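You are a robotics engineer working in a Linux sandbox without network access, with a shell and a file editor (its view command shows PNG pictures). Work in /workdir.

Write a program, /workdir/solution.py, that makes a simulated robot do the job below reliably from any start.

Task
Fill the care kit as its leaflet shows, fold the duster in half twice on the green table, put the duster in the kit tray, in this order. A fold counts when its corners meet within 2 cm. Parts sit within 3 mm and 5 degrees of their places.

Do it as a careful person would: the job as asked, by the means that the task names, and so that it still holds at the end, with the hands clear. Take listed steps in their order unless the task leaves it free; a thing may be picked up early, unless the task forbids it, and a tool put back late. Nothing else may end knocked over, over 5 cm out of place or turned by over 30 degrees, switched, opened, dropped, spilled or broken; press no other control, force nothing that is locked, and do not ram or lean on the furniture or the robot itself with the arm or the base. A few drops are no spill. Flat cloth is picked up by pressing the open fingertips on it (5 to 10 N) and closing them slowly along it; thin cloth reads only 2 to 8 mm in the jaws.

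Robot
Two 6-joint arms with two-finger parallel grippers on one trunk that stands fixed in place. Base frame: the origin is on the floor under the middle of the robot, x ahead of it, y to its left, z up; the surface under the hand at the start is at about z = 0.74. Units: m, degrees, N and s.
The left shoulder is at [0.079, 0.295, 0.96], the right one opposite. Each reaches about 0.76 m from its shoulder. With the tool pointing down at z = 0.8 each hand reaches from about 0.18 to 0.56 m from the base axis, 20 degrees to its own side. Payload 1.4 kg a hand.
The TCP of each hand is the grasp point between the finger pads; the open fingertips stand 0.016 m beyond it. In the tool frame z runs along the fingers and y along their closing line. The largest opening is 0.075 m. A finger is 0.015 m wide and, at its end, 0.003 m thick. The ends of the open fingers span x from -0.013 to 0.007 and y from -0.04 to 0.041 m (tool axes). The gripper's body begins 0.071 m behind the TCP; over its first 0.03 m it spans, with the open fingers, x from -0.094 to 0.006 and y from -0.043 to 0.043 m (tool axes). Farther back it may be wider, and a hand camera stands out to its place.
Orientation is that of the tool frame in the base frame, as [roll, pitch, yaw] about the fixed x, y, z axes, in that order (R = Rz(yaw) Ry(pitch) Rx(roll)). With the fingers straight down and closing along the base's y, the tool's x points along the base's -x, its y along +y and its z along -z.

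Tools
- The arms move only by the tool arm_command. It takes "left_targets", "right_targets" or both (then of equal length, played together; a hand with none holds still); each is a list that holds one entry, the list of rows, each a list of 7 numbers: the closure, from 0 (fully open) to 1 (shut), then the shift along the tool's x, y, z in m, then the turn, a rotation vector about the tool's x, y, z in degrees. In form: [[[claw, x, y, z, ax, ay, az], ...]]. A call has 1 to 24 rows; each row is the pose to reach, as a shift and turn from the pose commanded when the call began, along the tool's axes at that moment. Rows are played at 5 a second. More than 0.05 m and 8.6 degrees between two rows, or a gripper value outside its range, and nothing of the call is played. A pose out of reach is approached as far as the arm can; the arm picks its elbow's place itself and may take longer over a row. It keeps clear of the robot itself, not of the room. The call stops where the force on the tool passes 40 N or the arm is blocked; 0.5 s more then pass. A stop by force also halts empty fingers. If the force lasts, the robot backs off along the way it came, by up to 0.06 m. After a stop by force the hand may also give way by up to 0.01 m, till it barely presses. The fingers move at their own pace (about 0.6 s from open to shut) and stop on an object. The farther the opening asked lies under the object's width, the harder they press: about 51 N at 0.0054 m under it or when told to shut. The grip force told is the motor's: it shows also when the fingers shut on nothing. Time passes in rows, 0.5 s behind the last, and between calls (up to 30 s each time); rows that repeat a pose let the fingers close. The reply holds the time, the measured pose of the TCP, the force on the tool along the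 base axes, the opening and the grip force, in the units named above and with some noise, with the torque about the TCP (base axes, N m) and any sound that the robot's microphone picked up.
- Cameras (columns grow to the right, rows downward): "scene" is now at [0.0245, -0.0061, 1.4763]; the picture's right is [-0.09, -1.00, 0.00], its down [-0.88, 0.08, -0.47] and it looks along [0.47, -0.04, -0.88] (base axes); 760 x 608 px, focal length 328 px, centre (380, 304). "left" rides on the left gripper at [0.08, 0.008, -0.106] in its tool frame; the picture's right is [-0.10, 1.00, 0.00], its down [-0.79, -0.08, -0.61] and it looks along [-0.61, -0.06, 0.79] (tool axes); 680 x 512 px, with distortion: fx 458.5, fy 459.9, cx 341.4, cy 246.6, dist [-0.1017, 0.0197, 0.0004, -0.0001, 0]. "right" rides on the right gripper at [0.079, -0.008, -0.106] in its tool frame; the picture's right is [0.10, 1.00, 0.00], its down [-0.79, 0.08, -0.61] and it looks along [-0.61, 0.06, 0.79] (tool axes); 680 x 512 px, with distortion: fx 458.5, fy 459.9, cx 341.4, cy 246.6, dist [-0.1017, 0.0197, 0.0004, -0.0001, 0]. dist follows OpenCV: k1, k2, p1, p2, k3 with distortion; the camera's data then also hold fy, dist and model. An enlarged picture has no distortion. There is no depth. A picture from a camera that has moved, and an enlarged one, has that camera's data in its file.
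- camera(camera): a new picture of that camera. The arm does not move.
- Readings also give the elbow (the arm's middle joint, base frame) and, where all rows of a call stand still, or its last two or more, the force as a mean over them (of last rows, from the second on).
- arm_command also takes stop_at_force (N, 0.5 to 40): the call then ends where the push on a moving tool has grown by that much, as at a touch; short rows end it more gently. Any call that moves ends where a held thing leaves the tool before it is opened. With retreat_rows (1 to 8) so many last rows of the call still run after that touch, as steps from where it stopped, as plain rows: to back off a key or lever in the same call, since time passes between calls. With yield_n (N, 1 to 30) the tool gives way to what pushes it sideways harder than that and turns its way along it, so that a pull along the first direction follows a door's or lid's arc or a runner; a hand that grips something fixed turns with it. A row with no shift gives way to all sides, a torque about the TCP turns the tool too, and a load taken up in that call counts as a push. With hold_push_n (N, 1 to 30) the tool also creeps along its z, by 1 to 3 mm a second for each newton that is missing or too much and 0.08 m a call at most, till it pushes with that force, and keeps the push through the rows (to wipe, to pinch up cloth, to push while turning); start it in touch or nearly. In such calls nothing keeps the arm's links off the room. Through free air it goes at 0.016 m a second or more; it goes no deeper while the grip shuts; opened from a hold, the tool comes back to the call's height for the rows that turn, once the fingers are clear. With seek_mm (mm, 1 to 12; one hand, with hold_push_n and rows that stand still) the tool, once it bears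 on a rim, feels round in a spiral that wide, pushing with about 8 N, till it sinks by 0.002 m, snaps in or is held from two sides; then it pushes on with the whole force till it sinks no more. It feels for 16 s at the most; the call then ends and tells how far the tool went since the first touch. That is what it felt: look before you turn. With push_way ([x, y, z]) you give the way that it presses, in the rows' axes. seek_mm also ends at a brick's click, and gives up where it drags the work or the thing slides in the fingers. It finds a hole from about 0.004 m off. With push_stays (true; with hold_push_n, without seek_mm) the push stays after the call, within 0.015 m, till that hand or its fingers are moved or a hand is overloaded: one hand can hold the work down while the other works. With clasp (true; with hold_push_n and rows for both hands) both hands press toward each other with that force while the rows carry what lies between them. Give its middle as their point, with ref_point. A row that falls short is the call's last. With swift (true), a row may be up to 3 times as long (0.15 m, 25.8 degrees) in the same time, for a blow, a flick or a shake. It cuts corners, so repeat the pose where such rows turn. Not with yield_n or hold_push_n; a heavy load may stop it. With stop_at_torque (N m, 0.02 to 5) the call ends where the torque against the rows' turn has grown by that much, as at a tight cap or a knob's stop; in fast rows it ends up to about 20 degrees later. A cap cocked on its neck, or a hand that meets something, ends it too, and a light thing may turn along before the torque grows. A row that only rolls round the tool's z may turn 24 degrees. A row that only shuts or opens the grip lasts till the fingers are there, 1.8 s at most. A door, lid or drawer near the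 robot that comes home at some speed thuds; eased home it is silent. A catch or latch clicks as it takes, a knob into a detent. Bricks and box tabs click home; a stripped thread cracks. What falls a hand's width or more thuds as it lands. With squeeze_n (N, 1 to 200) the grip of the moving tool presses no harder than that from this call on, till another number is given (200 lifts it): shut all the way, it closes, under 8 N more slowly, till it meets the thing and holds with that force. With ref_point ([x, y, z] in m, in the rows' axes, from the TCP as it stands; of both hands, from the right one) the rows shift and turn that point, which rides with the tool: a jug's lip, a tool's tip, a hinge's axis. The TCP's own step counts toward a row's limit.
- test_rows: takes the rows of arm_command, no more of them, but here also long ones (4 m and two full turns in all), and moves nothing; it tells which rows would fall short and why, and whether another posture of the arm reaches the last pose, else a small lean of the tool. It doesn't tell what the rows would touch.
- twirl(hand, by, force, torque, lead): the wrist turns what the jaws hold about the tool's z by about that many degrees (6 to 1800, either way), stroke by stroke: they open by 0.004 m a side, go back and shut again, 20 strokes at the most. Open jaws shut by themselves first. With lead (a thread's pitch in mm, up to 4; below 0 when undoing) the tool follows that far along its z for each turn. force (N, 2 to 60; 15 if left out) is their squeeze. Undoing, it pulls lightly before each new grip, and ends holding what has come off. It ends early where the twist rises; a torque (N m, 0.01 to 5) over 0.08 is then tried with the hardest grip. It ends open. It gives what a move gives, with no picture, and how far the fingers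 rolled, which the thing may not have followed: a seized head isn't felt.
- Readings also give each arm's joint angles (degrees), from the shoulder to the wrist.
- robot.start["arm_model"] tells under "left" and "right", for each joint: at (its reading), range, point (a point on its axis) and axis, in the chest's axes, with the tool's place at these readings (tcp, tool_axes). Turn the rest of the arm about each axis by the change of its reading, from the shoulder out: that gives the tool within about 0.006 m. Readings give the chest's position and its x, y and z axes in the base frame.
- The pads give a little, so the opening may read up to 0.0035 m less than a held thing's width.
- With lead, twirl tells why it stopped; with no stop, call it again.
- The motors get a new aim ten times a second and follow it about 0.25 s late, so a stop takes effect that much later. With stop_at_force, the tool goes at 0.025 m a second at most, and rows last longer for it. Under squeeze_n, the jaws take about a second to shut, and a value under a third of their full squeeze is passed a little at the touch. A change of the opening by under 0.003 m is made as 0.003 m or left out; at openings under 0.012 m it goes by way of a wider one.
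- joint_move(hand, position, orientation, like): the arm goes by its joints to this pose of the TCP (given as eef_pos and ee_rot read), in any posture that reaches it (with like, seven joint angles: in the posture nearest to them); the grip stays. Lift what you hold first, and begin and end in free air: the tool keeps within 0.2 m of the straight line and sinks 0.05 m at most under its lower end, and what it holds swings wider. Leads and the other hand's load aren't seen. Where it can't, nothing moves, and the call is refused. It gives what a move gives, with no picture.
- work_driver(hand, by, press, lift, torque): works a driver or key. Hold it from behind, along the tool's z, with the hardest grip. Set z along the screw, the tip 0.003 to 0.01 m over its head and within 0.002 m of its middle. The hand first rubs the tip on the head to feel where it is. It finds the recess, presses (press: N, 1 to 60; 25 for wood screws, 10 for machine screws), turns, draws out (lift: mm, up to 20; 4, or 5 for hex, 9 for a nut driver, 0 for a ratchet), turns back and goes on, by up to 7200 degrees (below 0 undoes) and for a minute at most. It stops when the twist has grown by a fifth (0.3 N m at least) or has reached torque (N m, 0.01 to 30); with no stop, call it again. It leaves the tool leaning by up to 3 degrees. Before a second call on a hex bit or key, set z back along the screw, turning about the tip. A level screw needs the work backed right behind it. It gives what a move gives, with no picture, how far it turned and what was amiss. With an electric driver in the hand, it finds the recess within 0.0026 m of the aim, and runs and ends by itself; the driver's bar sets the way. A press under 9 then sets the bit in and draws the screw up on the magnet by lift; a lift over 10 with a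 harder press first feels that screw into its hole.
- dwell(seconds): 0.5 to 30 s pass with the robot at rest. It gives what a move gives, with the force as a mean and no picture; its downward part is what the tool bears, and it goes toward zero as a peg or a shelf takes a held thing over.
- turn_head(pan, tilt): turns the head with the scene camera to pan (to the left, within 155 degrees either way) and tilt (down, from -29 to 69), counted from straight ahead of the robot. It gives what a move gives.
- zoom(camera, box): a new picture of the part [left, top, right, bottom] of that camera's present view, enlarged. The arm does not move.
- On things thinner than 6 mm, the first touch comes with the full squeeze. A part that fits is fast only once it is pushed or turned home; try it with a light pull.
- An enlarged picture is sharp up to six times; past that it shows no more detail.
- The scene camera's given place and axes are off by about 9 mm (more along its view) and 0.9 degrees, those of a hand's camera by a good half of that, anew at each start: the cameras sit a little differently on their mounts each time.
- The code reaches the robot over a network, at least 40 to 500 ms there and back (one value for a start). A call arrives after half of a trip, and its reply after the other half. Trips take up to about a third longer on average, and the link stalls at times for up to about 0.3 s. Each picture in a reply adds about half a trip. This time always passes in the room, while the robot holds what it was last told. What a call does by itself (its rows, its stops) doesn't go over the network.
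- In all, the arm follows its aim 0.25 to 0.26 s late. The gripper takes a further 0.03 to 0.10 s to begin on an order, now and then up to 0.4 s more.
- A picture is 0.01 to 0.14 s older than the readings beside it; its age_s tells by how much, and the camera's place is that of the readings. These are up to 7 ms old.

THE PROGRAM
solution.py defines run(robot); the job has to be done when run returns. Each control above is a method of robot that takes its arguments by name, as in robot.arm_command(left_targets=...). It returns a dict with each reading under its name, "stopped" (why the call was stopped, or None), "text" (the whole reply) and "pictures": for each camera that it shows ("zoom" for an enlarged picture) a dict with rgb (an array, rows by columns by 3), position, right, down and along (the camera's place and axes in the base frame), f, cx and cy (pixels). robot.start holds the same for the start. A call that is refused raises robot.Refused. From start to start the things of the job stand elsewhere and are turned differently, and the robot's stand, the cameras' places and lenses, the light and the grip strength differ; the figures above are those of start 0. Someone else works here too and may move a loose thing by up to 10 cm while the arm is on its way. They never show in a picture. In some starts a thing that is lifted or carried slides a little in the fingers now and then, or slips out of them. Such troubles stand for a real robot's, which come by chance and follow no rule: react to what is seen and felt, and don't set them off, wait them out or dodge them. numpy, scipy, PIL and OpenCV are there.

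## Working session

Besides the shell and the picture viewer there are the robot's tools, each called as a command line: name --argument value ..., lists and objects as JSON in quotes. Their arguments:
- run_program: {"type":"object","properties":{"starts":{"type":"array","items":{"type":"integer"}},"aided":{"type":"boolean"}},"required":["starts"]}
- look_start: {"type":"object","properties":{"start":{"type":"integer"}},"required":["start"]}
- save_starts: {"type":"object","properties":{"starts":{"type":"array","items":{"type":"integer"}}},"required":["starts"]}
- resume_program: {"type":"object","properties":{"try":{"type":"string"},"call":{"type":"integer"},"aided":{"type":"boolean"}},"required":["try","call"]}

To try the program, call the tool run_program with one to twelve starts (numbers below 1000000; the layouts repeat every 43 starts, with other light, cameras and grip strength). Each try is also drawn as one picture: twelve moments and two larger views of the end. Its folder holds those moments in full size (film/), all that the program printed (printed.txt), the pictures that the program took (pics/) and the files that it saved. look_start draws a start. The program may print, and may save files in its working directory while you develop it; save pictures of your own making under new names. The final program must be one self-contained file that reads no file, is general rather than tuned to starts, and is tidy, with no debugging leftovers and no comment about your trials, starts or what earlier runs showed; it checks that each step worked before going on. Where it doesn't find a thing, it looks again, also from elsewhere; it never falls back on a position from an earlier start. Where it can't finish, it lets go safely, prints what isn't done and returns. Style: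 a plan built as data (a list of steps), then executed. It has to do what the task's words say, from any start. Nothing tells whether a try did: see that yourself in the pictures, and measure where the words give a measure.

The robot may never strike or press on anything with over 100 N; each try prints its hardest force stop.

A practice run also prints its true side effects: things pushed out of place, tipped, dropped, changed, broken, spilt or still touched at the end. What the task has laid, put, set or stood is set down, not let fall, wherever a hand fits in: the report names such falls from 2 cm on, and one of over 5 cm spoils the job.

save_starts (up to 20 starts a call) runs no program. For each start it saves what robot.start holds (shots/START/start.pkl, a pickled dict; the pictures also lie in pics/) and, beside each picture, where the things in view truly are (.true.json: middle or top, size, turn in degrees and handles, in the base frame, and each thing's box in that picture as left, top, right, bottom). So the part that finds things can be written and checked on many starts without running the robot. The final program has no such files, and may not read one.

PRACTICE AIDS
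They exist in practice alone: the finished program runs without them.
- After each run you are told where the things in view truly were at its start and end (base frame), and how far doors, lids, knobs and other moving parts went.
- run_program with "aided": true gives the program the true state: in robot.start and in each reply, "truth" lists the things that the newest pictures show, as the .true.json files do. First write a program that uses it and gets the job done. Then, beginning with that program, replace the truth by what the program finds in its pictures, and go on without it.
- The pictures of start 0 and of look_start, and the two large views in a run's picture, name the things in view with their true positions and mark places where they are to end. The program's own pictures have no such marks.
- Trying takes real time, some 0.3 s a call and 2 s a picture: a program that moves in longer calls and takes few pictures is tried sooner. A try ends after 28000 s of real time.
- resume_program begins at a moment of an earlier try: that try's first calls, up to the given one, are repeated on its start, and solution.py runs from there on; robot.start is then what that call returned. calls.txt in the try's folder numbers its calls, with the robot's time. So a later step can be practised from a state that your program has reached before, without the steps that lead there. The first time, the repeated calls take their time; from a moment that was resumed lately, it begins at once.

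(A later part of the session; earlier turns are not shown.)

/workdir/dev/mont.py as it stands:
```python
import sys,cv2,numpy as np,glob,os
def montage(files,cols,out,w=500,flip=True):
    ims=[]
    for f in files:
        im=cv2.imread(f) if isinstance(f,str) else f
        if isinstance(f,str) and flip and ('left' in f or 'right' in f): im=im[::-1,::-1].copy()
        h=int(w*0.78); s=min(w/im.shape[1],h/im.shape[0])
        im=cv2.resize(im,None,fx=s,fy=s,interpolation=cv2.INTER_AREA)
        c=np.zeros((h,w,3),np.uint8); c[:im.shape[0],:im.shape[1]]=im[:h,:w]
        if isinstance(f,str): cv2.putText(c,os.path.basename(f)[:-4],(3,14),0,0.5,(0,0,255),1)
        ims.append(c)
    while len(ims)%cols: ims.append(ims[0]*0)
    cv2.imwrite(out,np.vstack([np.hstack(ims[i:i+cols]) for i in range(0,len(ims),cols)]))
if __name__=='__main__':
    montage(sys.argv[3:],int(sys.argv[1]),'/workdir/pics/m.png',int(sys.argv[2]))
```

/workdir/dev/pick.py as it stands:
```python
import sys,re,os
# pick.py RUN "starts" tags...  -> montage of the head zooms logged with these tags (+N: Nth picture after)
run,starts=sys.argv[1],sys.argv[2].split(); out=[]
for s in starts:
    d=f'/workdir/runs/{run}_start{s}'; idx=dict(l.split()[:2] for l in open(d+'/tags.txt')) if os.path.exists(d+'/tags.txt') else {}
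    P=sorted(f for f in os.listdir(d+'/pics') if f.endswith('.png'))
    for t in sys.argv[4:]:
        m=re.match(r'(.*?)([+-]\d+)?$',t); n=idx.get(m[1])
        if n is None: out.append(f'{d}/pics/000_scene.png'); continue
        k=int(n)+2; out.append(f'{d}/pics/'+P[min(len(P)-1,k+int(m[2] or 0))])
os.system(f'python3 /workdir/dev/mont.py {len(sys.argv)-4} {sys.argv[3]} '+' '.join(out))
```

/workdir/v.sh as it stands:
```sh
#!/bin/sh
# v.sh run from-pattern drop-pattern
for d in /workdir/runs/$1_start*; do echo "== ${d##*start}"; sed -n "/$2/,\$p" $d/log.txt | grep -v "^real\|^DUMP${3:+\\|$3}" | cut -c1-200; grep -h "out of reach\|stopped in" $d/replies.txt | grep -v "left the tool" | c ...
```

```bash
cd /workdir && ./v.sh 051 VAR; python3 dev/pick.py 051 "0 10 14 28 29 8" 245 jawsa upa jawsb upb _backb jaws _half _END
```

```text
== 0
VAR {'w': 0.038}
 before [5,-4] near finger - B0 -6.0 slant 6
 shut ['[14,-13,0]', '[12,11,-1]'] [8.5, 9.2] [(2.2, 20), (3.0, 23)] calls 2 None
  lifted OK [[2,5,15],[2,-1,19]] far [-15,-20] [(2.2, 21), (3.0, 22)]
  back [2,-15,-19,12] far pair [1,2] z [18,10]
 before [16,4] near finger - B0 0.9 slant -3
 shut ['[9,-1,1]', '[6,1,-1]'] [12.5, 9.2] [(3.0, 20), (3.0, 25)] calls 2 stopped in row 16 (left hand): the held thing left
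  lifted LOST [[1,14,-2],[2,17,25]] far [-1,-1] [(2.7, 19), (3.0, 25)]
  back [5,-1,-2,-2] far pair [0,3] z [1,9]
 before [9,13] near finger - B0 4.8 slant -7
 shut ['[9,-9,1]', '[9,10,-2]'] [11.2, 13.0] [(2.7, 22), (2.7, 52)] calls 2 None
  hang [[-50,-67,-40],[12,-55,-300],[-10,55,-242],[3,0,2]]
  plan [(0, 34), (10, 51), (20, 82), (28, 104), (28, 103)]
  half free [[67,-109],[126,27]] seen-true [61,137] [1,0] closed [-33,-195] ang -8.0
  placed top 41 S 155.2 [[15,14,-3],[-55,-93,-4],[1,52,-4],[39,26,10]]
   tilt -19 corner-tip [[-22,-12,-12],[3,0,1]] free moved [-35,-72]
  END top 43 S 157.5 [[24,20,-2],[-50,-99,-2],[6,48,-2],[20,30,7]]
== 10
VAR {'w': 0.035}
 before [3,-3] near finger - B0 -6.6 slant 6
 shut ['[11,-10,-1]', '[7,10,0]'] [10.0, 8.9] [(2.6, 17), (2.6, 29)] calls 2 None
  lifted OK [[0,13,6],[-1,6,1]] far [-16,-23] [(2.2, 16), (2.6, 30)]
  back [17,-16,-23,15] far pair [-1,6] z [8,11]
 before [0,-6] near finger - B0 -4.9 slant -6
 shut ['[9,-8,-2]', '[14,12,-1]'] [10.4, 11.5] [(3.0, 15), (8.5, 45)] calls 2 None
  lifted OK [[0,10,10],[1,1,23]] far [-3,-2] [(3.0, 15), (8.5, 44)]
  back [13,-3,-2,5] far pair [0,5] z [4,16]
 before [-8,-2] near finger - B0 -3.4 slant -10
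 shut ['[-2,-2,-1]', '[6,4,0]'] [10.4, 11.1] [(2.6, 13), (5.9, 44)] calls 2 None
  hang [[-53,-64,-128],[22,-131,-313],[40,114,-210],[-10,12,1]]
  plan [(0, 32), (10, 52), (20, 81), (28, 95), (28, 94)]
                                             ~~~~~~~~^^^^^^^^^^^^^^^^^^^^^^^^^^^^
  File "solution.py", line 1160, in free_end
    side=P[(P[:,1]>B[1]-.04)&(P[:,0]>T[0]+.01)&(P[:,0]<T[0]+.085)]; slope=np.polyfit(side[:,0],side[:,1],1)[0]
                                                                          ~~~~~~~~~~^^^^^^^^^^^^^^^^^^^^^^^
    raise TypeError("expected non-empty vector for x")
TypeError: expected non-empty vector for x

== 14
VAR {'w': 0.041, 'force': 6}
 before [4,-4] near finger - B0 -6.7 slant 6
 shut ['[12,-6,-1]', '[6,7,-1]'] [8.5, 8.9] [(3.4, 37), (2.7, 28)] calls 2 None
  lifted OK [[0,14,1],[0,12,5]] far [-17,-20] [(3.4, 37), (2.5, 27)]
  back [-9,-16,-18,3] far pair [4,0] z [1,2]
 before [16,-2] near finger - B0 -6.4 slant 8
 shut ['[16,-9,-1]', '[12,13,-1]'] [8.9, 9.5] [(3.2, 56), (3.2, 24)] calls 2 stopped in row 17 (right hand): the held thing lef
  lifted OK [[1,20,3],[0,19,7]] far [-9,-11] [(3.2, 56), (3.2, 23)]
  back [12,-10,-14,-5] far pair [0,2] z [2,3]
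 before [-1,-1] near finger - B0 -6.2 slant -5
 shut ['[10,-5,-1]', '[9,8,-1]'] [9.3, 8.4] [(3.7, 56), (2.7, 56)] calls 2 None
  hang [[1,17,3],[-13,-2,-254],[6,39,-249],[1,15,4]]
  plan [(0, 28), (10, 46), (20, 60), (28, 75), (28, 88)]
  half free [[122,-76],[137,-37]] seen-true [22,40] [29,18] closed [-2,-59] ang 29.5
  placed top 44 S 129.7 [[19,11,4],[-41,-71,1],[4,50,-11],[19,9,5]]
   tilt 5 corner-tip [[0,15,4],[0,13,5]] free moved [-8,-7]
  END top 42 S 138.3 [[12,9,-4],[-32,-73,9],[17,56,-4],[4,9,0]]
== 28
VAR {'w': 0.038, 'force': 7}
 before [4,-4] near finger - B0 -6.5 slant 6
 shut ['[9,-9,0]', '[6,6,0]'] [9.4, 9.4] [(2.0, 19), (3.0, 27)] calls 2 None
  lifted OK [[0,14,-4],[0,9,4]] far [-16,-23] [(2.0, 19), (2.9, 26)]
  back [-10,-16,-23,4] far pair [-2,8] z [12,3]
 before [18,5] near finger - B0 -3.7 slant 3
 shut ['[8,-13,0]', '[10,8,0]'] [10.4, 9.0] [(2.8, 13), (2.8, 60)] calls 2 stopped in row 16 (left hand): the held thing left
  lifted OK [[2,13,14],[11,22,10]] far [-21,-22] [(2.6, 12), (2.8, 60)]
  back [1,-20,-20,7] far pair [-2,7] z [13,19]
 before [24,5] near finger - B0 -2.0 slant 2
 shut ['[3,0,0]', '[4,3,0]'] [10.2, 10.6] [(2.8, 13), (3.8, 17)] calls 2 None
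  hang [[1,18,10],[-1,-50,-283],[1,-66,-292],[7,25,10]]
  plan [(0, 39), (10, 58), (20, 88), (28, 114), (28, 112)]
  half free [[63,-108],[61,-108]] seen-true [0,2] [27,14] closed [31,-49] ang 24.0
  placed top 43 S 70.4 [[22,7,11],[-29,-10,-9],[-30,0,-10],[38,2,8]]
   tilt -25 corner-tip [[4,19,8],[20,14,5]] free moved [-17,-2]
  END top 39 S 52.5 [[5,-3,1],[-16,-8,-7],[-18,2,-8],[29,9,14]]
== 29
VAR {'w': 0.041}
 before [3,-6] near finger - B0 -6.4 slant 7
 shut ['[16,-9,-2]', '[6,11,-1]'] [12.7, 9.1] [(2.1, 38), (2.9, 23)] calls 2 None
  lifted OK [[1,12,2],[2,4,10]] far [-18,-22] [(2.1, 37), (2.1, 18)]
  back [0,-17,-22,14] far pair [1,2] z [8,11]
 before [17,-12] near finger - B0 -1.0 slant 2
 shut ['[9,-8,-2]', '[6,10,-1]'] [10.4, 8.6] [(2.6, 11), (2.6, 18)] calls 2 None
  lifted OK [[0,21,11],[2,-3,23]] far [-8,-13] [(2.3, 10), (2.3, 17)]
  back [-1,-8,-13,3] far pair [-4,6] z [2,24]
 before [21,-14] near finger - B0 -7.3 slant 6
 shut ['[7,-4,-2]', '[13,5,-1]'] [13.0, 13.8] [(2.1, 56), (4.4, 46)] calls 2 None
  hang [[3,18,1],[2,-12,-289],[4,25,-263],[2,-8,22]]
  plan [(0, 13), (10, 29), (20, 49), (28, 62), (28, 75)]
  half free [[68,-38],[82,-26]] seen-true [1,-2] [1,0] closed [27,-144] ang 4.3
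  placed top 39 S 57.5 [[13,9,2],[-24,-3,-12],[-10,9,-12],[20,-15,23]]
   tilt -13 corner-tip [[0,19,1],[8,-5,22]] free moved [-1,1]
  END top 26 S 36.1 [[-5,9,-6],[-11,-6,-7],[3,8,-7],[12,-11,18]]
== 8
VAR {'w': 0.038, 'a0': -0.007, 'force': 9}
 before [5,-4] near finger - B0 -9.9 slant 6
 shut ['[8,-9,0]', '[11,7,-1]'] [9.3, 10.2] [(2.1, 23), (3.3, 14)] calls 2 None
  lifted OK [[1,3,13],[2,5,14]] far [-16,-18] [(2.1, 22), (3.3, 13)]
  back [1,-16,-17,7] far pair [4,2] z [14,16]
 before [12,6] near finger - B0 -4.5 slant -1
 shut ['[6,-11,1]', '[16,11,0]'] [8.7, 9.0] [(1.8, 57), (2.7, 58)] calls 2 stopped in row 16 (left hand): the held thing left
  lifted LOST [[3,13,12],[3,0,31]] far [-2,-2] [(1.8, 57), (2.7, 58)]
  back [-6,-2,-1,-12] far pair [5,3] z [9,11]
 before [6,8] near finger - B0 3.5 slant 1
 shut ['[2,-7,0]', '[9,8,-1]'] [9.9, 10.8] [(1.8, 12), (3.9, 13)] calls 2 None
  hang [[-71,-73,-50],[4,-86,-311],[2,0,-290],[1,7,8]]
  plan [(0, 36), (10, 54), (20, 85), (28, 111), (28, 110)]
  half free [[29,-119],[65,-33]] seen-true [38,86] [2,0] closed [-1,-151] ang 6.1
  placed top 32 S 126.9 [[46,-43,-4],[-55,-51,-5],[-17,48,-5],[26,46,12]]
   tilt -25 corner-tip [[23,-82,-11],[3,7,5]] free moved [-28,-52]
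  END top 29 S 111.3 [[50,-42],[-49,-50],[-11,48],[10,44]]
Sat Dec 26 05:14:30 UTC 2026
```

View /workdir/pics/m.png

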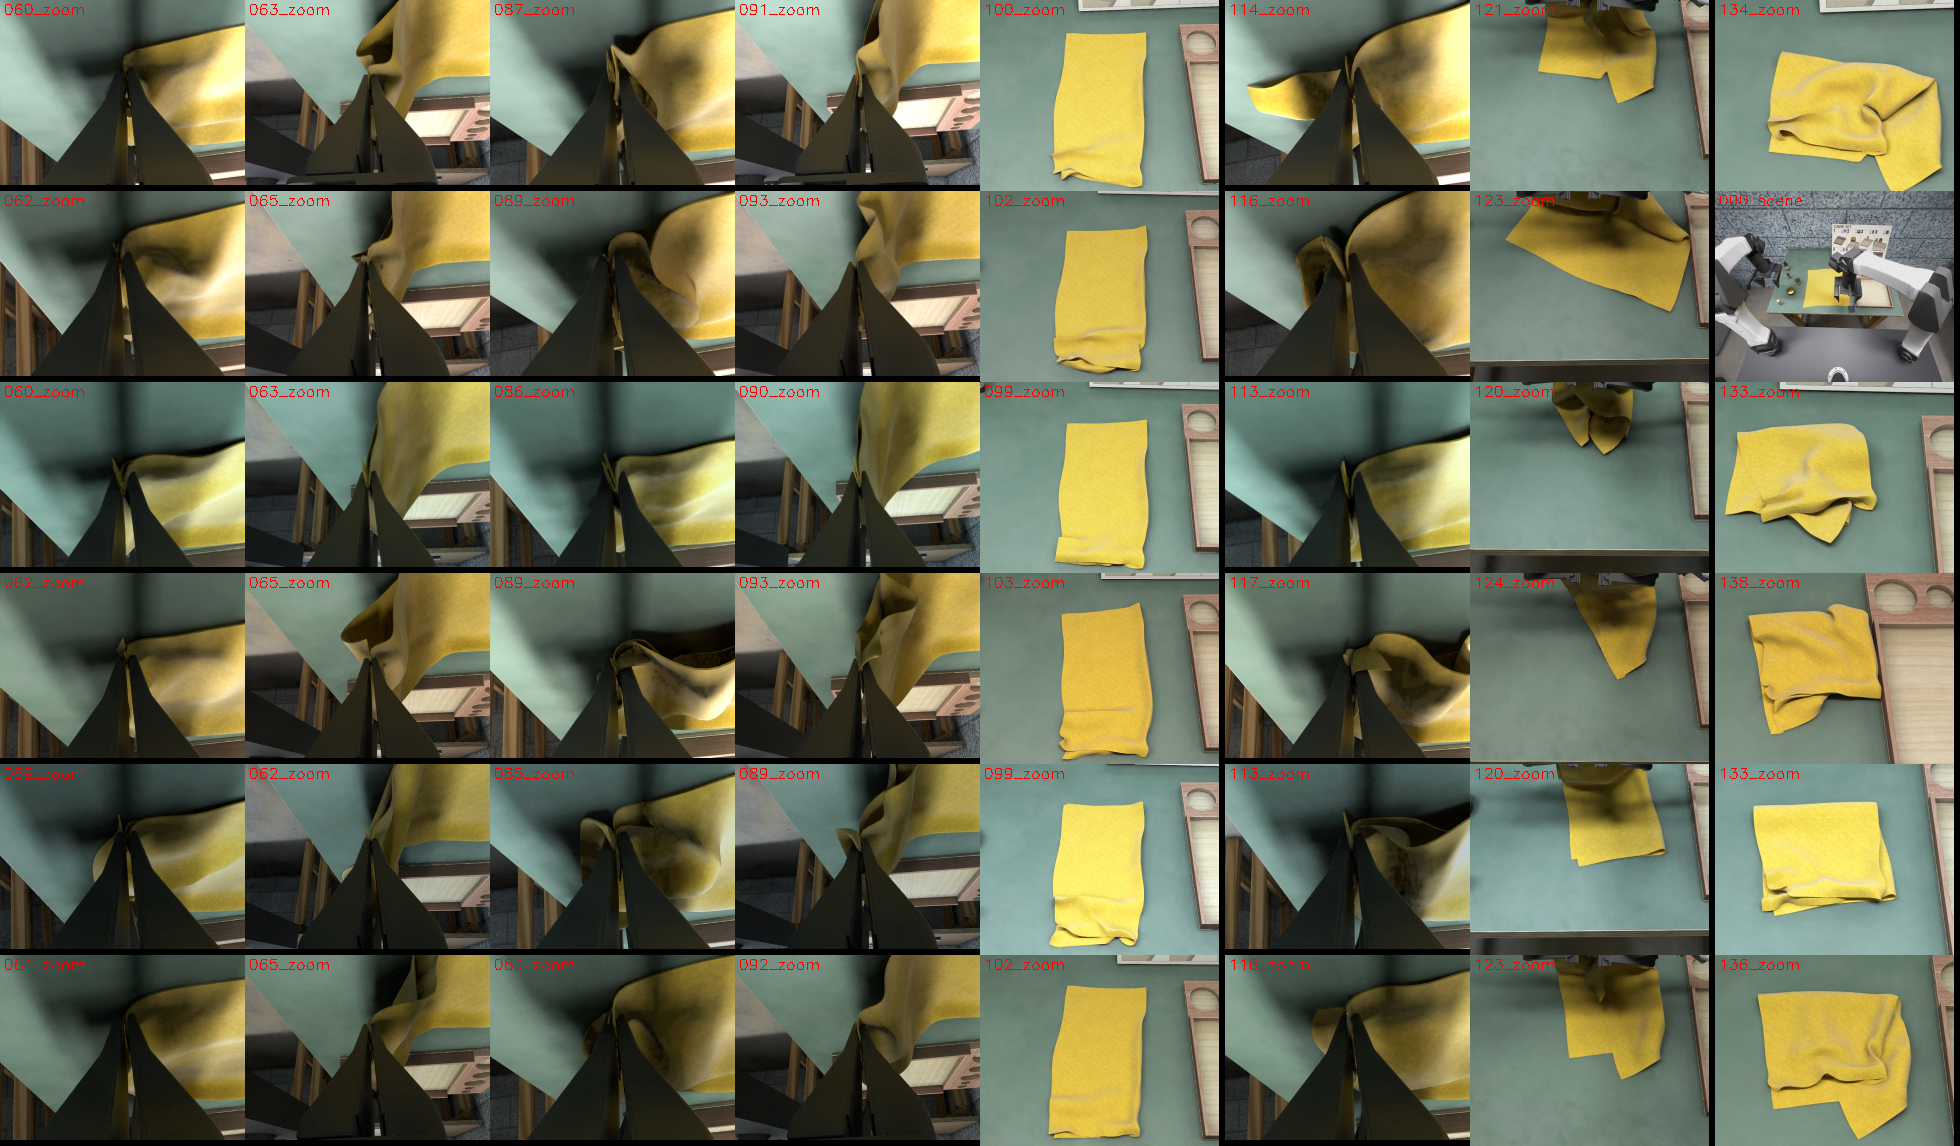

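```bash
cd /workdir && wc -l src/*.py dev/*.py && cat src/a_head.py src/b_geom.py
```

```text
     9 src/a_head.py
   116 src/b_geom.py
   121 src/c_view.py
   152 src/d_things.py
   268 src/e_arm.py
    87 src/g_cell.py
    89 dev/base.py
    52 dev/devx.py
    22 dev/e1.py
    41 dev/e2.py
    18 dev/e3.py
    12 dev/e4.py
    38 dev/e5.py
    25 dev/kin0.py
    21 dev/lib.py
    15 dev/mont.py
    11 dev/pick.py
    18 dev/t1.py
     9 dev/t10.py
    20 dev/t11.py
    47 dev/t12.py
    46 dev/t13.py
    28 dev/t14.py
     9 dev/t15.py
    26 dev/t16.py
    29 dev/t2.py
    33 dev/t20.py
     5 dev/t21.py
    18 dev/t22.py
    38 dev/t23.py
    22 dev/t24.py
    15 dev/t25.py
    10 dev/t3.py
     6 dev/t30.py
    15 dev/t31.py
    21 dev/t32.py
    14 dev/t33.py
    46 dev/t4.py
    33 dev/t5.py
    11 dev/t6.py
    12 dev/t7.py
     8 dev/t8.py
    21 dev/t9.py
    55 dev/vis.py
    45 dev/x1.py
    15 dev/x10.py
     5 dev/x11.py
    15 dev/x12.py
     6 dev/x13.py
     7 dev/x14.py
     6 dev/x15.py
     4 dev/x16.py
     4 dev/x17.py
     5 dev/x18.py
     6 dev/x19.py
    37 dev/x2.py
     4 dev/x20.py
     4 dev/x21.py
     4 dev/x22.py
     4 dev/x23.py
    68 dev/x3.py
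    65 dev/x4.py
    29 dev/x5.py
    16 dev/x6.py
     5 dev/x7.py
    27 dev/x8.py
     4 dev/x9.py
    77 dev/xc.py
   212 dev/xd.py
    73 dev/xe.py
    34 dev/xf.py
    45 dev/xg.py
    34 dev/xh.py
    40 dev/xi.py
    52 dev/xj.py
    29 dev/xk.py
    42 dev/xl.py
     5 dev/y1.py
   124 dev/ya.py
    69 dev/yb.py
    37 dev/yc.py
    73 dev/yd.py
    57 dev/ye.py
    59 dev/yf.py
    85 dev/yg.py
    20 dev/yh.py
    33 dev/yi.py
    29 dev/yj.py
    40 dev/yk.py
  3366 total
"""Fill the care kit as its leaflet shows, fold the duster twice and lay it in the kit tray."""
import re
from collections import namedtuple

import cv2
import numpy as np
from scipy import ndimage
from scipy.spatial.transform import Rotation

# ---------------------------------------------------------------- geometry

UP = np.array([0.0, 0.0, 1.0])
TABLE_Z = 0.74


def unit(v):
    v = np.asarray(v, float)
    return v / np.maximum(np.linalg.norm(v, axis=-1, keepdims=True), 1e-12)


def norm(v):
    return np.linalg.norm(v, axis=-1)


def at_height(p, z):
    return np.array([p[0], p[1], z])


def flat(v):
    return at_height(v, 0.0)


def bearing(v):
    return np.degrees(np.arctan2(v[1], v[0]))


def turned(rotvec):
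    return cv2.Rodrigues(np.asarray(rotvec, float))[0]


def about_z(degrees):
    return turned(UP * np.radians(degrees))


def rotvec_of(matrix):
    return Rotation.from_matrix(matrix).as_rotvec()


def segment(a, b, n):
    """Points along a straight edge, with their tangents."""
    a, b = np.asarray(a, float), np.asarray(b, float)
    return a + (b - a) * (np.arange(n)[:, None] + 0.5) / n, np.tile(unit(b - a), (n, 1))


def arc(centre, radius, n, start=0.0, end=2 * np.pi, axes=np.eye(3)):
    """Points along a circular edge, with their tangents."""
    a = (start + (np.arange(n) + 0.5) / n * (end - start))[:, None]
    return (centre + radius * (np.cos(a) * axes[0] + np.sin(a) * axes[1]),
            np.cos(a) * axes[1] - np.sin(a) * axes[0])


def joined(edges):
    return np.vstack([e[0] for e in edges]), np.vstack([e[1] for e in edges])


def slopes(function, x, steps):
    """How a function changes along each of the steps, as columns."""
    value = function(x)
    return np.stack([(function(x + step * 1e-3) - value) / 1e-3 for step in steps], 1)


def solve(residuals, x, mean, spread, scale, rounds=4):
    """Robust Gauss-Newton fit of x under a Gaussian prior, given as deviations or as a covariance.

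    Returns x and its covariance.
    """
    root = np.diag(spread) if np.ndim(spread) == 1 else np.linalg.cholesky(spread)
    x, firmness = np.array(x, float), np.eye(len(x))
    for _ in range(rounds):
        r = residuals(x)
        if not len(r):
            break
        jacobian = slopes(residuals, x, root.T)
        weighted = jacobian.T / (scale ** 2 + r ** 2)
        firmness = weighted @ jacobian + np.eye(len(x))
        x -= root @ np.linalg.solve(firmness, weighted @ r + np.linalg.solve(root, x - mean))
    return x, root @ np.linalg.solve(firmness, root.T)


class Pose(namedtuple("Pose", "at axes")):
    """A place and an attitude; the columns of `axes` are the frame's x, y and z."""

    def shifted(self, by):
        return Pose(self.at + by, self.axes)

    def raised_to(self, z):
        return Pose(at_height(self.at, max(z, self.at[2])), self.axes)

    def outward(self, points):
        return self.at + np.asarray(points) @ self.axes.T

    def inward(self, points):
        return (np.asarray(points) - self.at) @ self.axes

    def turned_about(self, point, turn):
        return Pose(point + turn @ (self.at - point), turn @ self.axes)

    def toward(self, other, share):
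        return Pose(self.at + (other.at - self.at) * share,
                    self.axes @ turned(rotvec_of(self.axes.T @ other.axes) * share))

    def gap(self, other):
        """The shift and the rotation vector that lead to the other pose, in this one's axes."""
        return np.r_[self.inward(other.at), rotvec_of(self.axes.T @ other.axes)]


def attitude(heading, lean):
    """The tool pointing down, its tip leaning toward the heading, its closing line level."""
    return about_z(heading) @ turned([0.0, np.radians(180 - lean), 0.0])


def placing(tool_point, at, axes):
    """The pose that brings a point of the tool to a place."""
    return Pose(at - axes @ tool_point, axes)
```

```bash
cd /workdir && cat src/e_arm.py
```

```text
# ---------------------------------------------------------------- the arms

WIDEST = 0.075
WRIST = np.array([-0.044, 0.0, -0.1663])
UPPER_ARM, FOREARM, WRIST_LINK, SHOULDER_OUT = 0.264, 0.2522, 0.074, 0.02
FINGERTIP = np.array([0.003, 0.0, 0.016])
TIP_CORNERS = np.array([[0.005, -0.0392, 0.016], [0.005, 0.0392, 0.016]])
# A finger's sections from its tip back: z, thickness, and x of its two edges.
FINGER = np.array([[0.016, 0.0035, -0.003, 0.006], [0.011, 0.0045, -0.008, 0.006],
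                   [-0.010, 0.0085, -0.022, 0.006], [-0.054, 0.025, -0.052, 0.006], [-0.071, 0.027, -0.066, 0.006]])

# What the readings leave out, and how large each part of it may be.
JOINTS, SAG, BASE_SHIFT, BASE_TURN, LINKS, MOUNT = (slice(a, b) for a, b in
                                                    ((0, 6), (6, 9), (9, 12), (12, 15), (15, 18), (18, 24)))
BIAS_SPREAD = np.r_[0.012, 0.025, 0.025, 0.045, 0.035, 0.035, 0.035, 0.06, 0.1,
                    0.014, 0.01, 0.005, 0.007, 0.014, 0.007, [0.002] * 3, [0.004] * 3, [0.007] * 3]
PLAY = np.diag(np.r_[[0.0006] * 3, [0.002] * 3] ** 2)


def finger_points(opening, side):
    """Points all over one finger, in the tool frame."""
    z = np.r_[np.arange(0.016, -0.02, -0.004), np.arange(-0.02, -0.072, -0.0085)]
    thick, back, front = (np.interp(-z, -FINGER[:, 0], column) for column in FINGER.T[1:])
    return np.vstack([np.c_[back + (front - back) * a, side * (opening / 2 + thick * b), z]
                      for a in np.linspace(0, 1, 6) for b in (0, 1)])


def box_points(low, high, pitch=0.012):
    return np.stack(np.meshgrid(*(np.linspace(a, b, 2 + int((b - a) / pitch)) for a, b in zip(low, high))), -1).reshape(-1, 3)


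class Arm:
    """One arm. Its readings are some degrees off, so it learns their bias from what its camera sees."""

    def __init__(self, name, start):
        self.name, self.side = name, 1 if name == "left" else -1
        self.base = np.array([0.06, 0.3 * self.side, 0.96])
        self.bias, self.doubt = np.zeros(len(BIAS_SPREAD)), np.diag(BIAS_SPREAD ** 2)
        self.opening = WIDEST
        self.update(start)

    def update(self, reply):
        angles = reply[self.name + "_ee_rot"]
        self.reading = Pose(np.array(reply[self.name + "_eef_pos"], float),
                            Rotation.from_euler("xyz", angles, degrees=True).as_matrix())
        self.width, self.squeeze = reply[self.name + "_gripper_width"], reply[self.name + "_grasp_force"]
        self.force = np.array(reply[self.name + "_ft_force"], float)

    def skeleton(self, reading):
        """Shoulder, elbow, the two wrist joints, and the axis that the arm bends about."""
        wrist = reading.outward(WRIST)
        ahead = unit(flat(wrist - self.base))
        across = np.cross(UP, ahead)
        pitch = wrist - WRIST_LINK * unit(reading.axes[:, 2] - across * (reading.axes[:, 2] @ across))
        shoulder = self.base + SHOULDER_OUT * ahead
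        span, line = norm(pitch - shoulder), unit(pitch - shoulder)
        along = (span ** 2 + UPPER_ARM ** 2 - FOREARM ** 2) / (2 * span)
        elbow = shoulder + line * along + np.cross(line, across) * np.sqrt(max(UPPER_ARM ** 2 - along ** 2, 0.0))
        return shoulder, elbow, pitch, wrist, across

    def true(self, reading, bias=None):
        """Where the tool is when it reads so."""
        bias = self.bias if bias is None else bias
        *chain, across = self.skeleton(reading)
        links = unit(np.diff(chain, axis=0))
        axes = UP, across, across, across, np.cross(across, links[2]), reading.axes[:, 2]
        weight = reading.outward([-0.03, 0.0, -0.11])
        turns = bias[JOINTS].copy()
        turns[1:4] += bias[SAG] * ((weight - chain[:3]) @ np.cross(across, UP))
        pose = reading.shifted(bias[LINKS] @ links)
        for point, axis, turn in reversed(list(zip([self.base, *chain, chain[3]], axes, turns))):
            pose = pose.turned_about(point, turned(axis * turn))
        return pose.turned_about(self.base, turned(bias[BASE_TURN])).shifted(bias[BASE_SHIFT])

    def aim(self, pose):
        """What the tool has to read to be at a pose."""
        reading = pose
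        for _ in range(3):
            got = self.true(reading)
            reading = Pose(reading.at + pose.at - got.at, pose.axes @ got.axes.T @ reading.axes)
        return reading

    @property
    def pose(self):
        return self.true(self.reading)

    def leeway(self, pose):
        """How far a pose is inside the arm's limits, a degree of a joint counting as 2 mm. Below 0 it is outside."""
        reading = self.aim(pose)
        shoulder, elbow, pitch, wrist, across = self.skeleton(reading)
        link, forearm, span = unit(wrist - pitch), unit(pitch - elbow), norm(pitch - shoulder)
        bend = np.degrees(np.arctan2(np.cross(forearm, link) @ across, forearm @ link))
        roll = np.degrees(np.arccos(np.clip(reading.axes[:, 0] @ np.cross(across, link), -1, 1)))
        return min(UPPER_ARM + FOREARM - span, span - 0.13, norm(flat(wrist - self.base)) - 0.09,
                   0.002 * (88 - abs(bend - 13.8)), 0.002 * (118 - roll))

    def reaches(self, pose, spare=0.01):
        return self.leeway(pose) > spare

    def drawn_in(self, pose):
        """The pose, moved toward the arm's base as far as its reach requires."""
        inward = unit(flat(self.base - pose.at))
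        nearer = (pose.shifted(inward * way) for way in np.arange(0, 0.2, 0.004))
        return next((p for p in nearer if self.reaches(p)), pose)

    def heading_to(self, point):
        return bearing(point - self.base)

    def camera(self, view, bias):
        """Where the camera was that took a picture at the present reading."""
        tool = self.true(self.reading, bias)
        axes = tool.axes @ turned(bias[MOUNT][3:]) @ self.reading.axes.T @ view.axes
        return Pose(tool.outward(self.reading.inward(view.eye) + bias[MOUNT][:3]), axes)

    def free_of_hand(self, view):
        """1 where the picture shows the room, 0 where it may show the hand itself."""
        free, pose = np.ones(view.size[::-1], np.float32), self.pose
        shapes = [finger_points(self.width, side) for side in (-1, 1)]
        for shape in shapes + [box_points((-0.09, -0.068, -0.085), (0.008, 0.068, -0.062))]:
            hull = cv2.convexHull(np.round(view.project(pose.outward(shape))).astype(np.int32))
            cv2.fillConvexPoly(free, hull, 0.0)
            cv2.polylines(free, [hull], True, 0.0, int(6 * view.pixels_per_mm(pose.at)))
        return free

    def learn_tips(self, view, pixels):
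        """Takes in where the corners of the open fingertips appear in a picture."""
        def residuals(bias):
            corners = self.true(self.reading, bias).outward(TIP_CORNERS)
            return (view.placed(*self.camera(view, bias)).project(corners) - pixels).ravel()

        for scale in (40.0, 8.0):
            bias = solve(residuals, self.bias, self.bias, self.doubt, scale, 8)[0]
        self.bias, self.doubt = solve(residuals, bias, self.bias, self.doubt, 1.5)

    def learn(self, view, fit):
        """Takes in a picture of known things and returns it in its true place, or None if they don't match.

        `fit` gets the picture where it should be and the covariance of that; it returns a nudge and its covariance.
        """
        expected = self.camera(view, self.bias)
        slope = slopes(lambda bias: expected.gap(self.camera(view, bias)), self.bias, np.eye(len(self.bias)) * 0.01) / 0.01
        prior = slope @ self.doubt @ slope.T + PLAY
        view = view.placed(*expected)
        found = fit(view, prior)
        if found is None or found[0] @ np.linalg.solve(prior, found[0]) > 60:
            return None
        gain = self.doubt @ slope.T @ np.linalg.inv(prior)
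        self.bias = self.bias + gain @ found[0]
        self.doubt = self.doubt - gain @ (prior - found[1]) @ gain.T
        return view.nudged(found[0])


# ---------------------------------------------------------------- moving and looking

ROWS_A_CALL = 24
TRAVEL_Z = 0.88


def row_count(start, end, step, degrees):
    gap = start.gap(end)
    return int(max(norm(gap[:3]) / step, np.degrees(norm(gap[3:])) / degrees)) + 1


class Trouble(Exception):
    """Something that the job needs has not worked."""


class Body:
    """The robot's controls, in true poses."""

    def __init__(self, robot):
        self.robot = robot
        self.left, self.right = self.arms = Arm("left", robot.start), Arm("right", robot.start)
        self.stopped = None

    def call(self, control, **arguments):
        reply = getattr(self.robot, control)(**arguments)
        for arm in self.arms:
            arm.update(reply)
        self.stopped = reply["stopped"]
        return reply["text"]

    def picture(self, camera, box=None):
        if box is None:
            return self.robot.camera(camera=camera)["pictures"][camera]
        return self.robot.zoom(camera=camera, box=[int(v) for v in box])["pictures"]["zoom"]

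    def play(self, rows, limp=False, **options):
        """Plays, for each arm, rows of (reading, opening). Returns whether they ran to their end.

        A limp load may seem to leave the jaws while it shifts in them; then the rows go on.
        """
        while any(rows.values()):
            limits = (0.1, 18) if options.get("swift") else (0.045, 8)
            lead_in = max(row_count(arm.reading, steps[0][0], *limits) for arm, steps in rows.items())
            targets = {}
            for arm, steps in rows.items():
                steps[:1] = [(arm.reading.toward(steps[0][0], (i + 1) / lead_in), steps[0][1]) for i in range(lead_in)]
                gaps = [(arm.reading.gap(reading), opening) for reading, opening in steps[:ROWS_A_CALL]]
                targets[arm.name + "_targets"] = [[[float(1 - opening / WIDEST), *gap[:3].tolist(), *np.degrees(gap[3:]).tolist()]
                                                   for gap, opening in gaps]]
            last = re.search(r"stopped in row (\d+)", self.call("arm_command", **targets, **options))
            played = max(int(last[1]), 1) if last else ROWS_A_CALL
            for arm, steps in rows.items():
                arm.opening = steps[:played][-1][1]
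                del steps[:played]
            if self.stopped and not (limp and "left the tool" in self.stopped):
                return False
        return True

    def rows_through(self, paths, step, degrees=6.5, before=None):
        """Rows that take each arm through its poses in straight lines, the arms in step with each other."""
        rows = before or {arm: [] for arm in paths}
        for poses in zip(*paths.values()):
            legs = {arm: (rows[arm][-1][0] if rows[arm] else arm.reading, arm.aim(pose)) for arm, pose in zip(paths, poses)}
            count = max(row_count(a, b, step, degrees) for a, b in legs.values())
            for arm, (a, b) in legs.items():
                rows[arm] += [(a.toward(b, (i + 1) / count), arm.opening) for i in range(count)]
        return rows

    def move(self, paths, step=0.03, **options):
        return self.play(self.rows_through(paths, step), **options)

    def settle(self, poses, within=0.001, tries=3):
        """Corrects what the soft joints have left of a move."""
        for _ in range(tries):
            gaps = {arm: arm.pose.gap(pose) for arm, pose in poses.items()}
            off = {arm: [poses[arm]] for arm, gap in gaps.items() if norm(gap[:3]) + 0.06 * norm(gap[3:]) > within}
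            if not off or not self.move(off, step=0.01):
                return

    def grip(self, arms, opening, rows=1, **options):
        steps = {arm: [(arm.reading, w) for w in np.linspace(arm.opening, opening, rows + 1)[1:]] for arm in arms}
        return self.play(steps, **options)

    def travel(self, arm, pose, height=TRAVEL_Z):
        """Goes up, over everything on the table, and down to a pose. The wrist never rolls round by its back."""
        start, end = arm.pose.raised_to(height), pose.raised_to(height)
        ring = min(0.25, *(norm(flat(p.at - arm.base)) for p in (start, end)))
        swings = [arm.heading_to(p.at) for p in (start, end)]
        rolls = [(bearing(np.cross(p.axes[:, 1], UP)) - swing + 180) % 360 - 180 for p, swing in zip((start, end), swings)]
        upright = [Pose(p.at, about_z(-swing - roll) @ p.axes) for p, swing, roll in zip((start, end), swings, rolls)]
        path = []
        for share in np.linspace(0, 1, 5):
            at, axes = upright[0].toward(upright[1], share)
            at = at + unit(flat(at - arm.base)) * max(0.0, ring - norm(flat(at - arm.base)))
            path.append(arm.drawn_in(Pose(at, about_z(arm.heading_to(at) + np.interp(share, (0, 1), rolls)) @ axes)))
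        rows = self.rows_through({arm: path[:1] * 2}, 0.04)
        rows = self.rows_through({arm: path[1:] + path[-1:]}, 0.08, 15, rows)
        if not self.play(self.rows_through({arm: [pose]}, 0.03, before=rows), swift=True):
            raise Trouble(f"the {arm.name} arm was stopped on its way: {self.stopped}")

    def park(self, arm):
        """Takes an arm aside, out of the head's view of the table."""
        pose = Pose(arm.base + (0.07, 0.26 * arm.side, 0.02), attitude(75 * arm.side, 0))
        if norm(arm.pose.at - pose.at) > 0.05:
            self.travel(arm, pose)


def leaning(arm, tool_point, at, turn=0.0, least=0, most=56):
    """The least leaning pose within reach that brings a point of the tool to a place, or None."""
    for lean in range(least, most + 1, 2):
        pose = placing(tool_point, at, attitude(arm.heading_to(at) + turn, lean))
        if arm.reaches(pose):
            return pose
    return None
```

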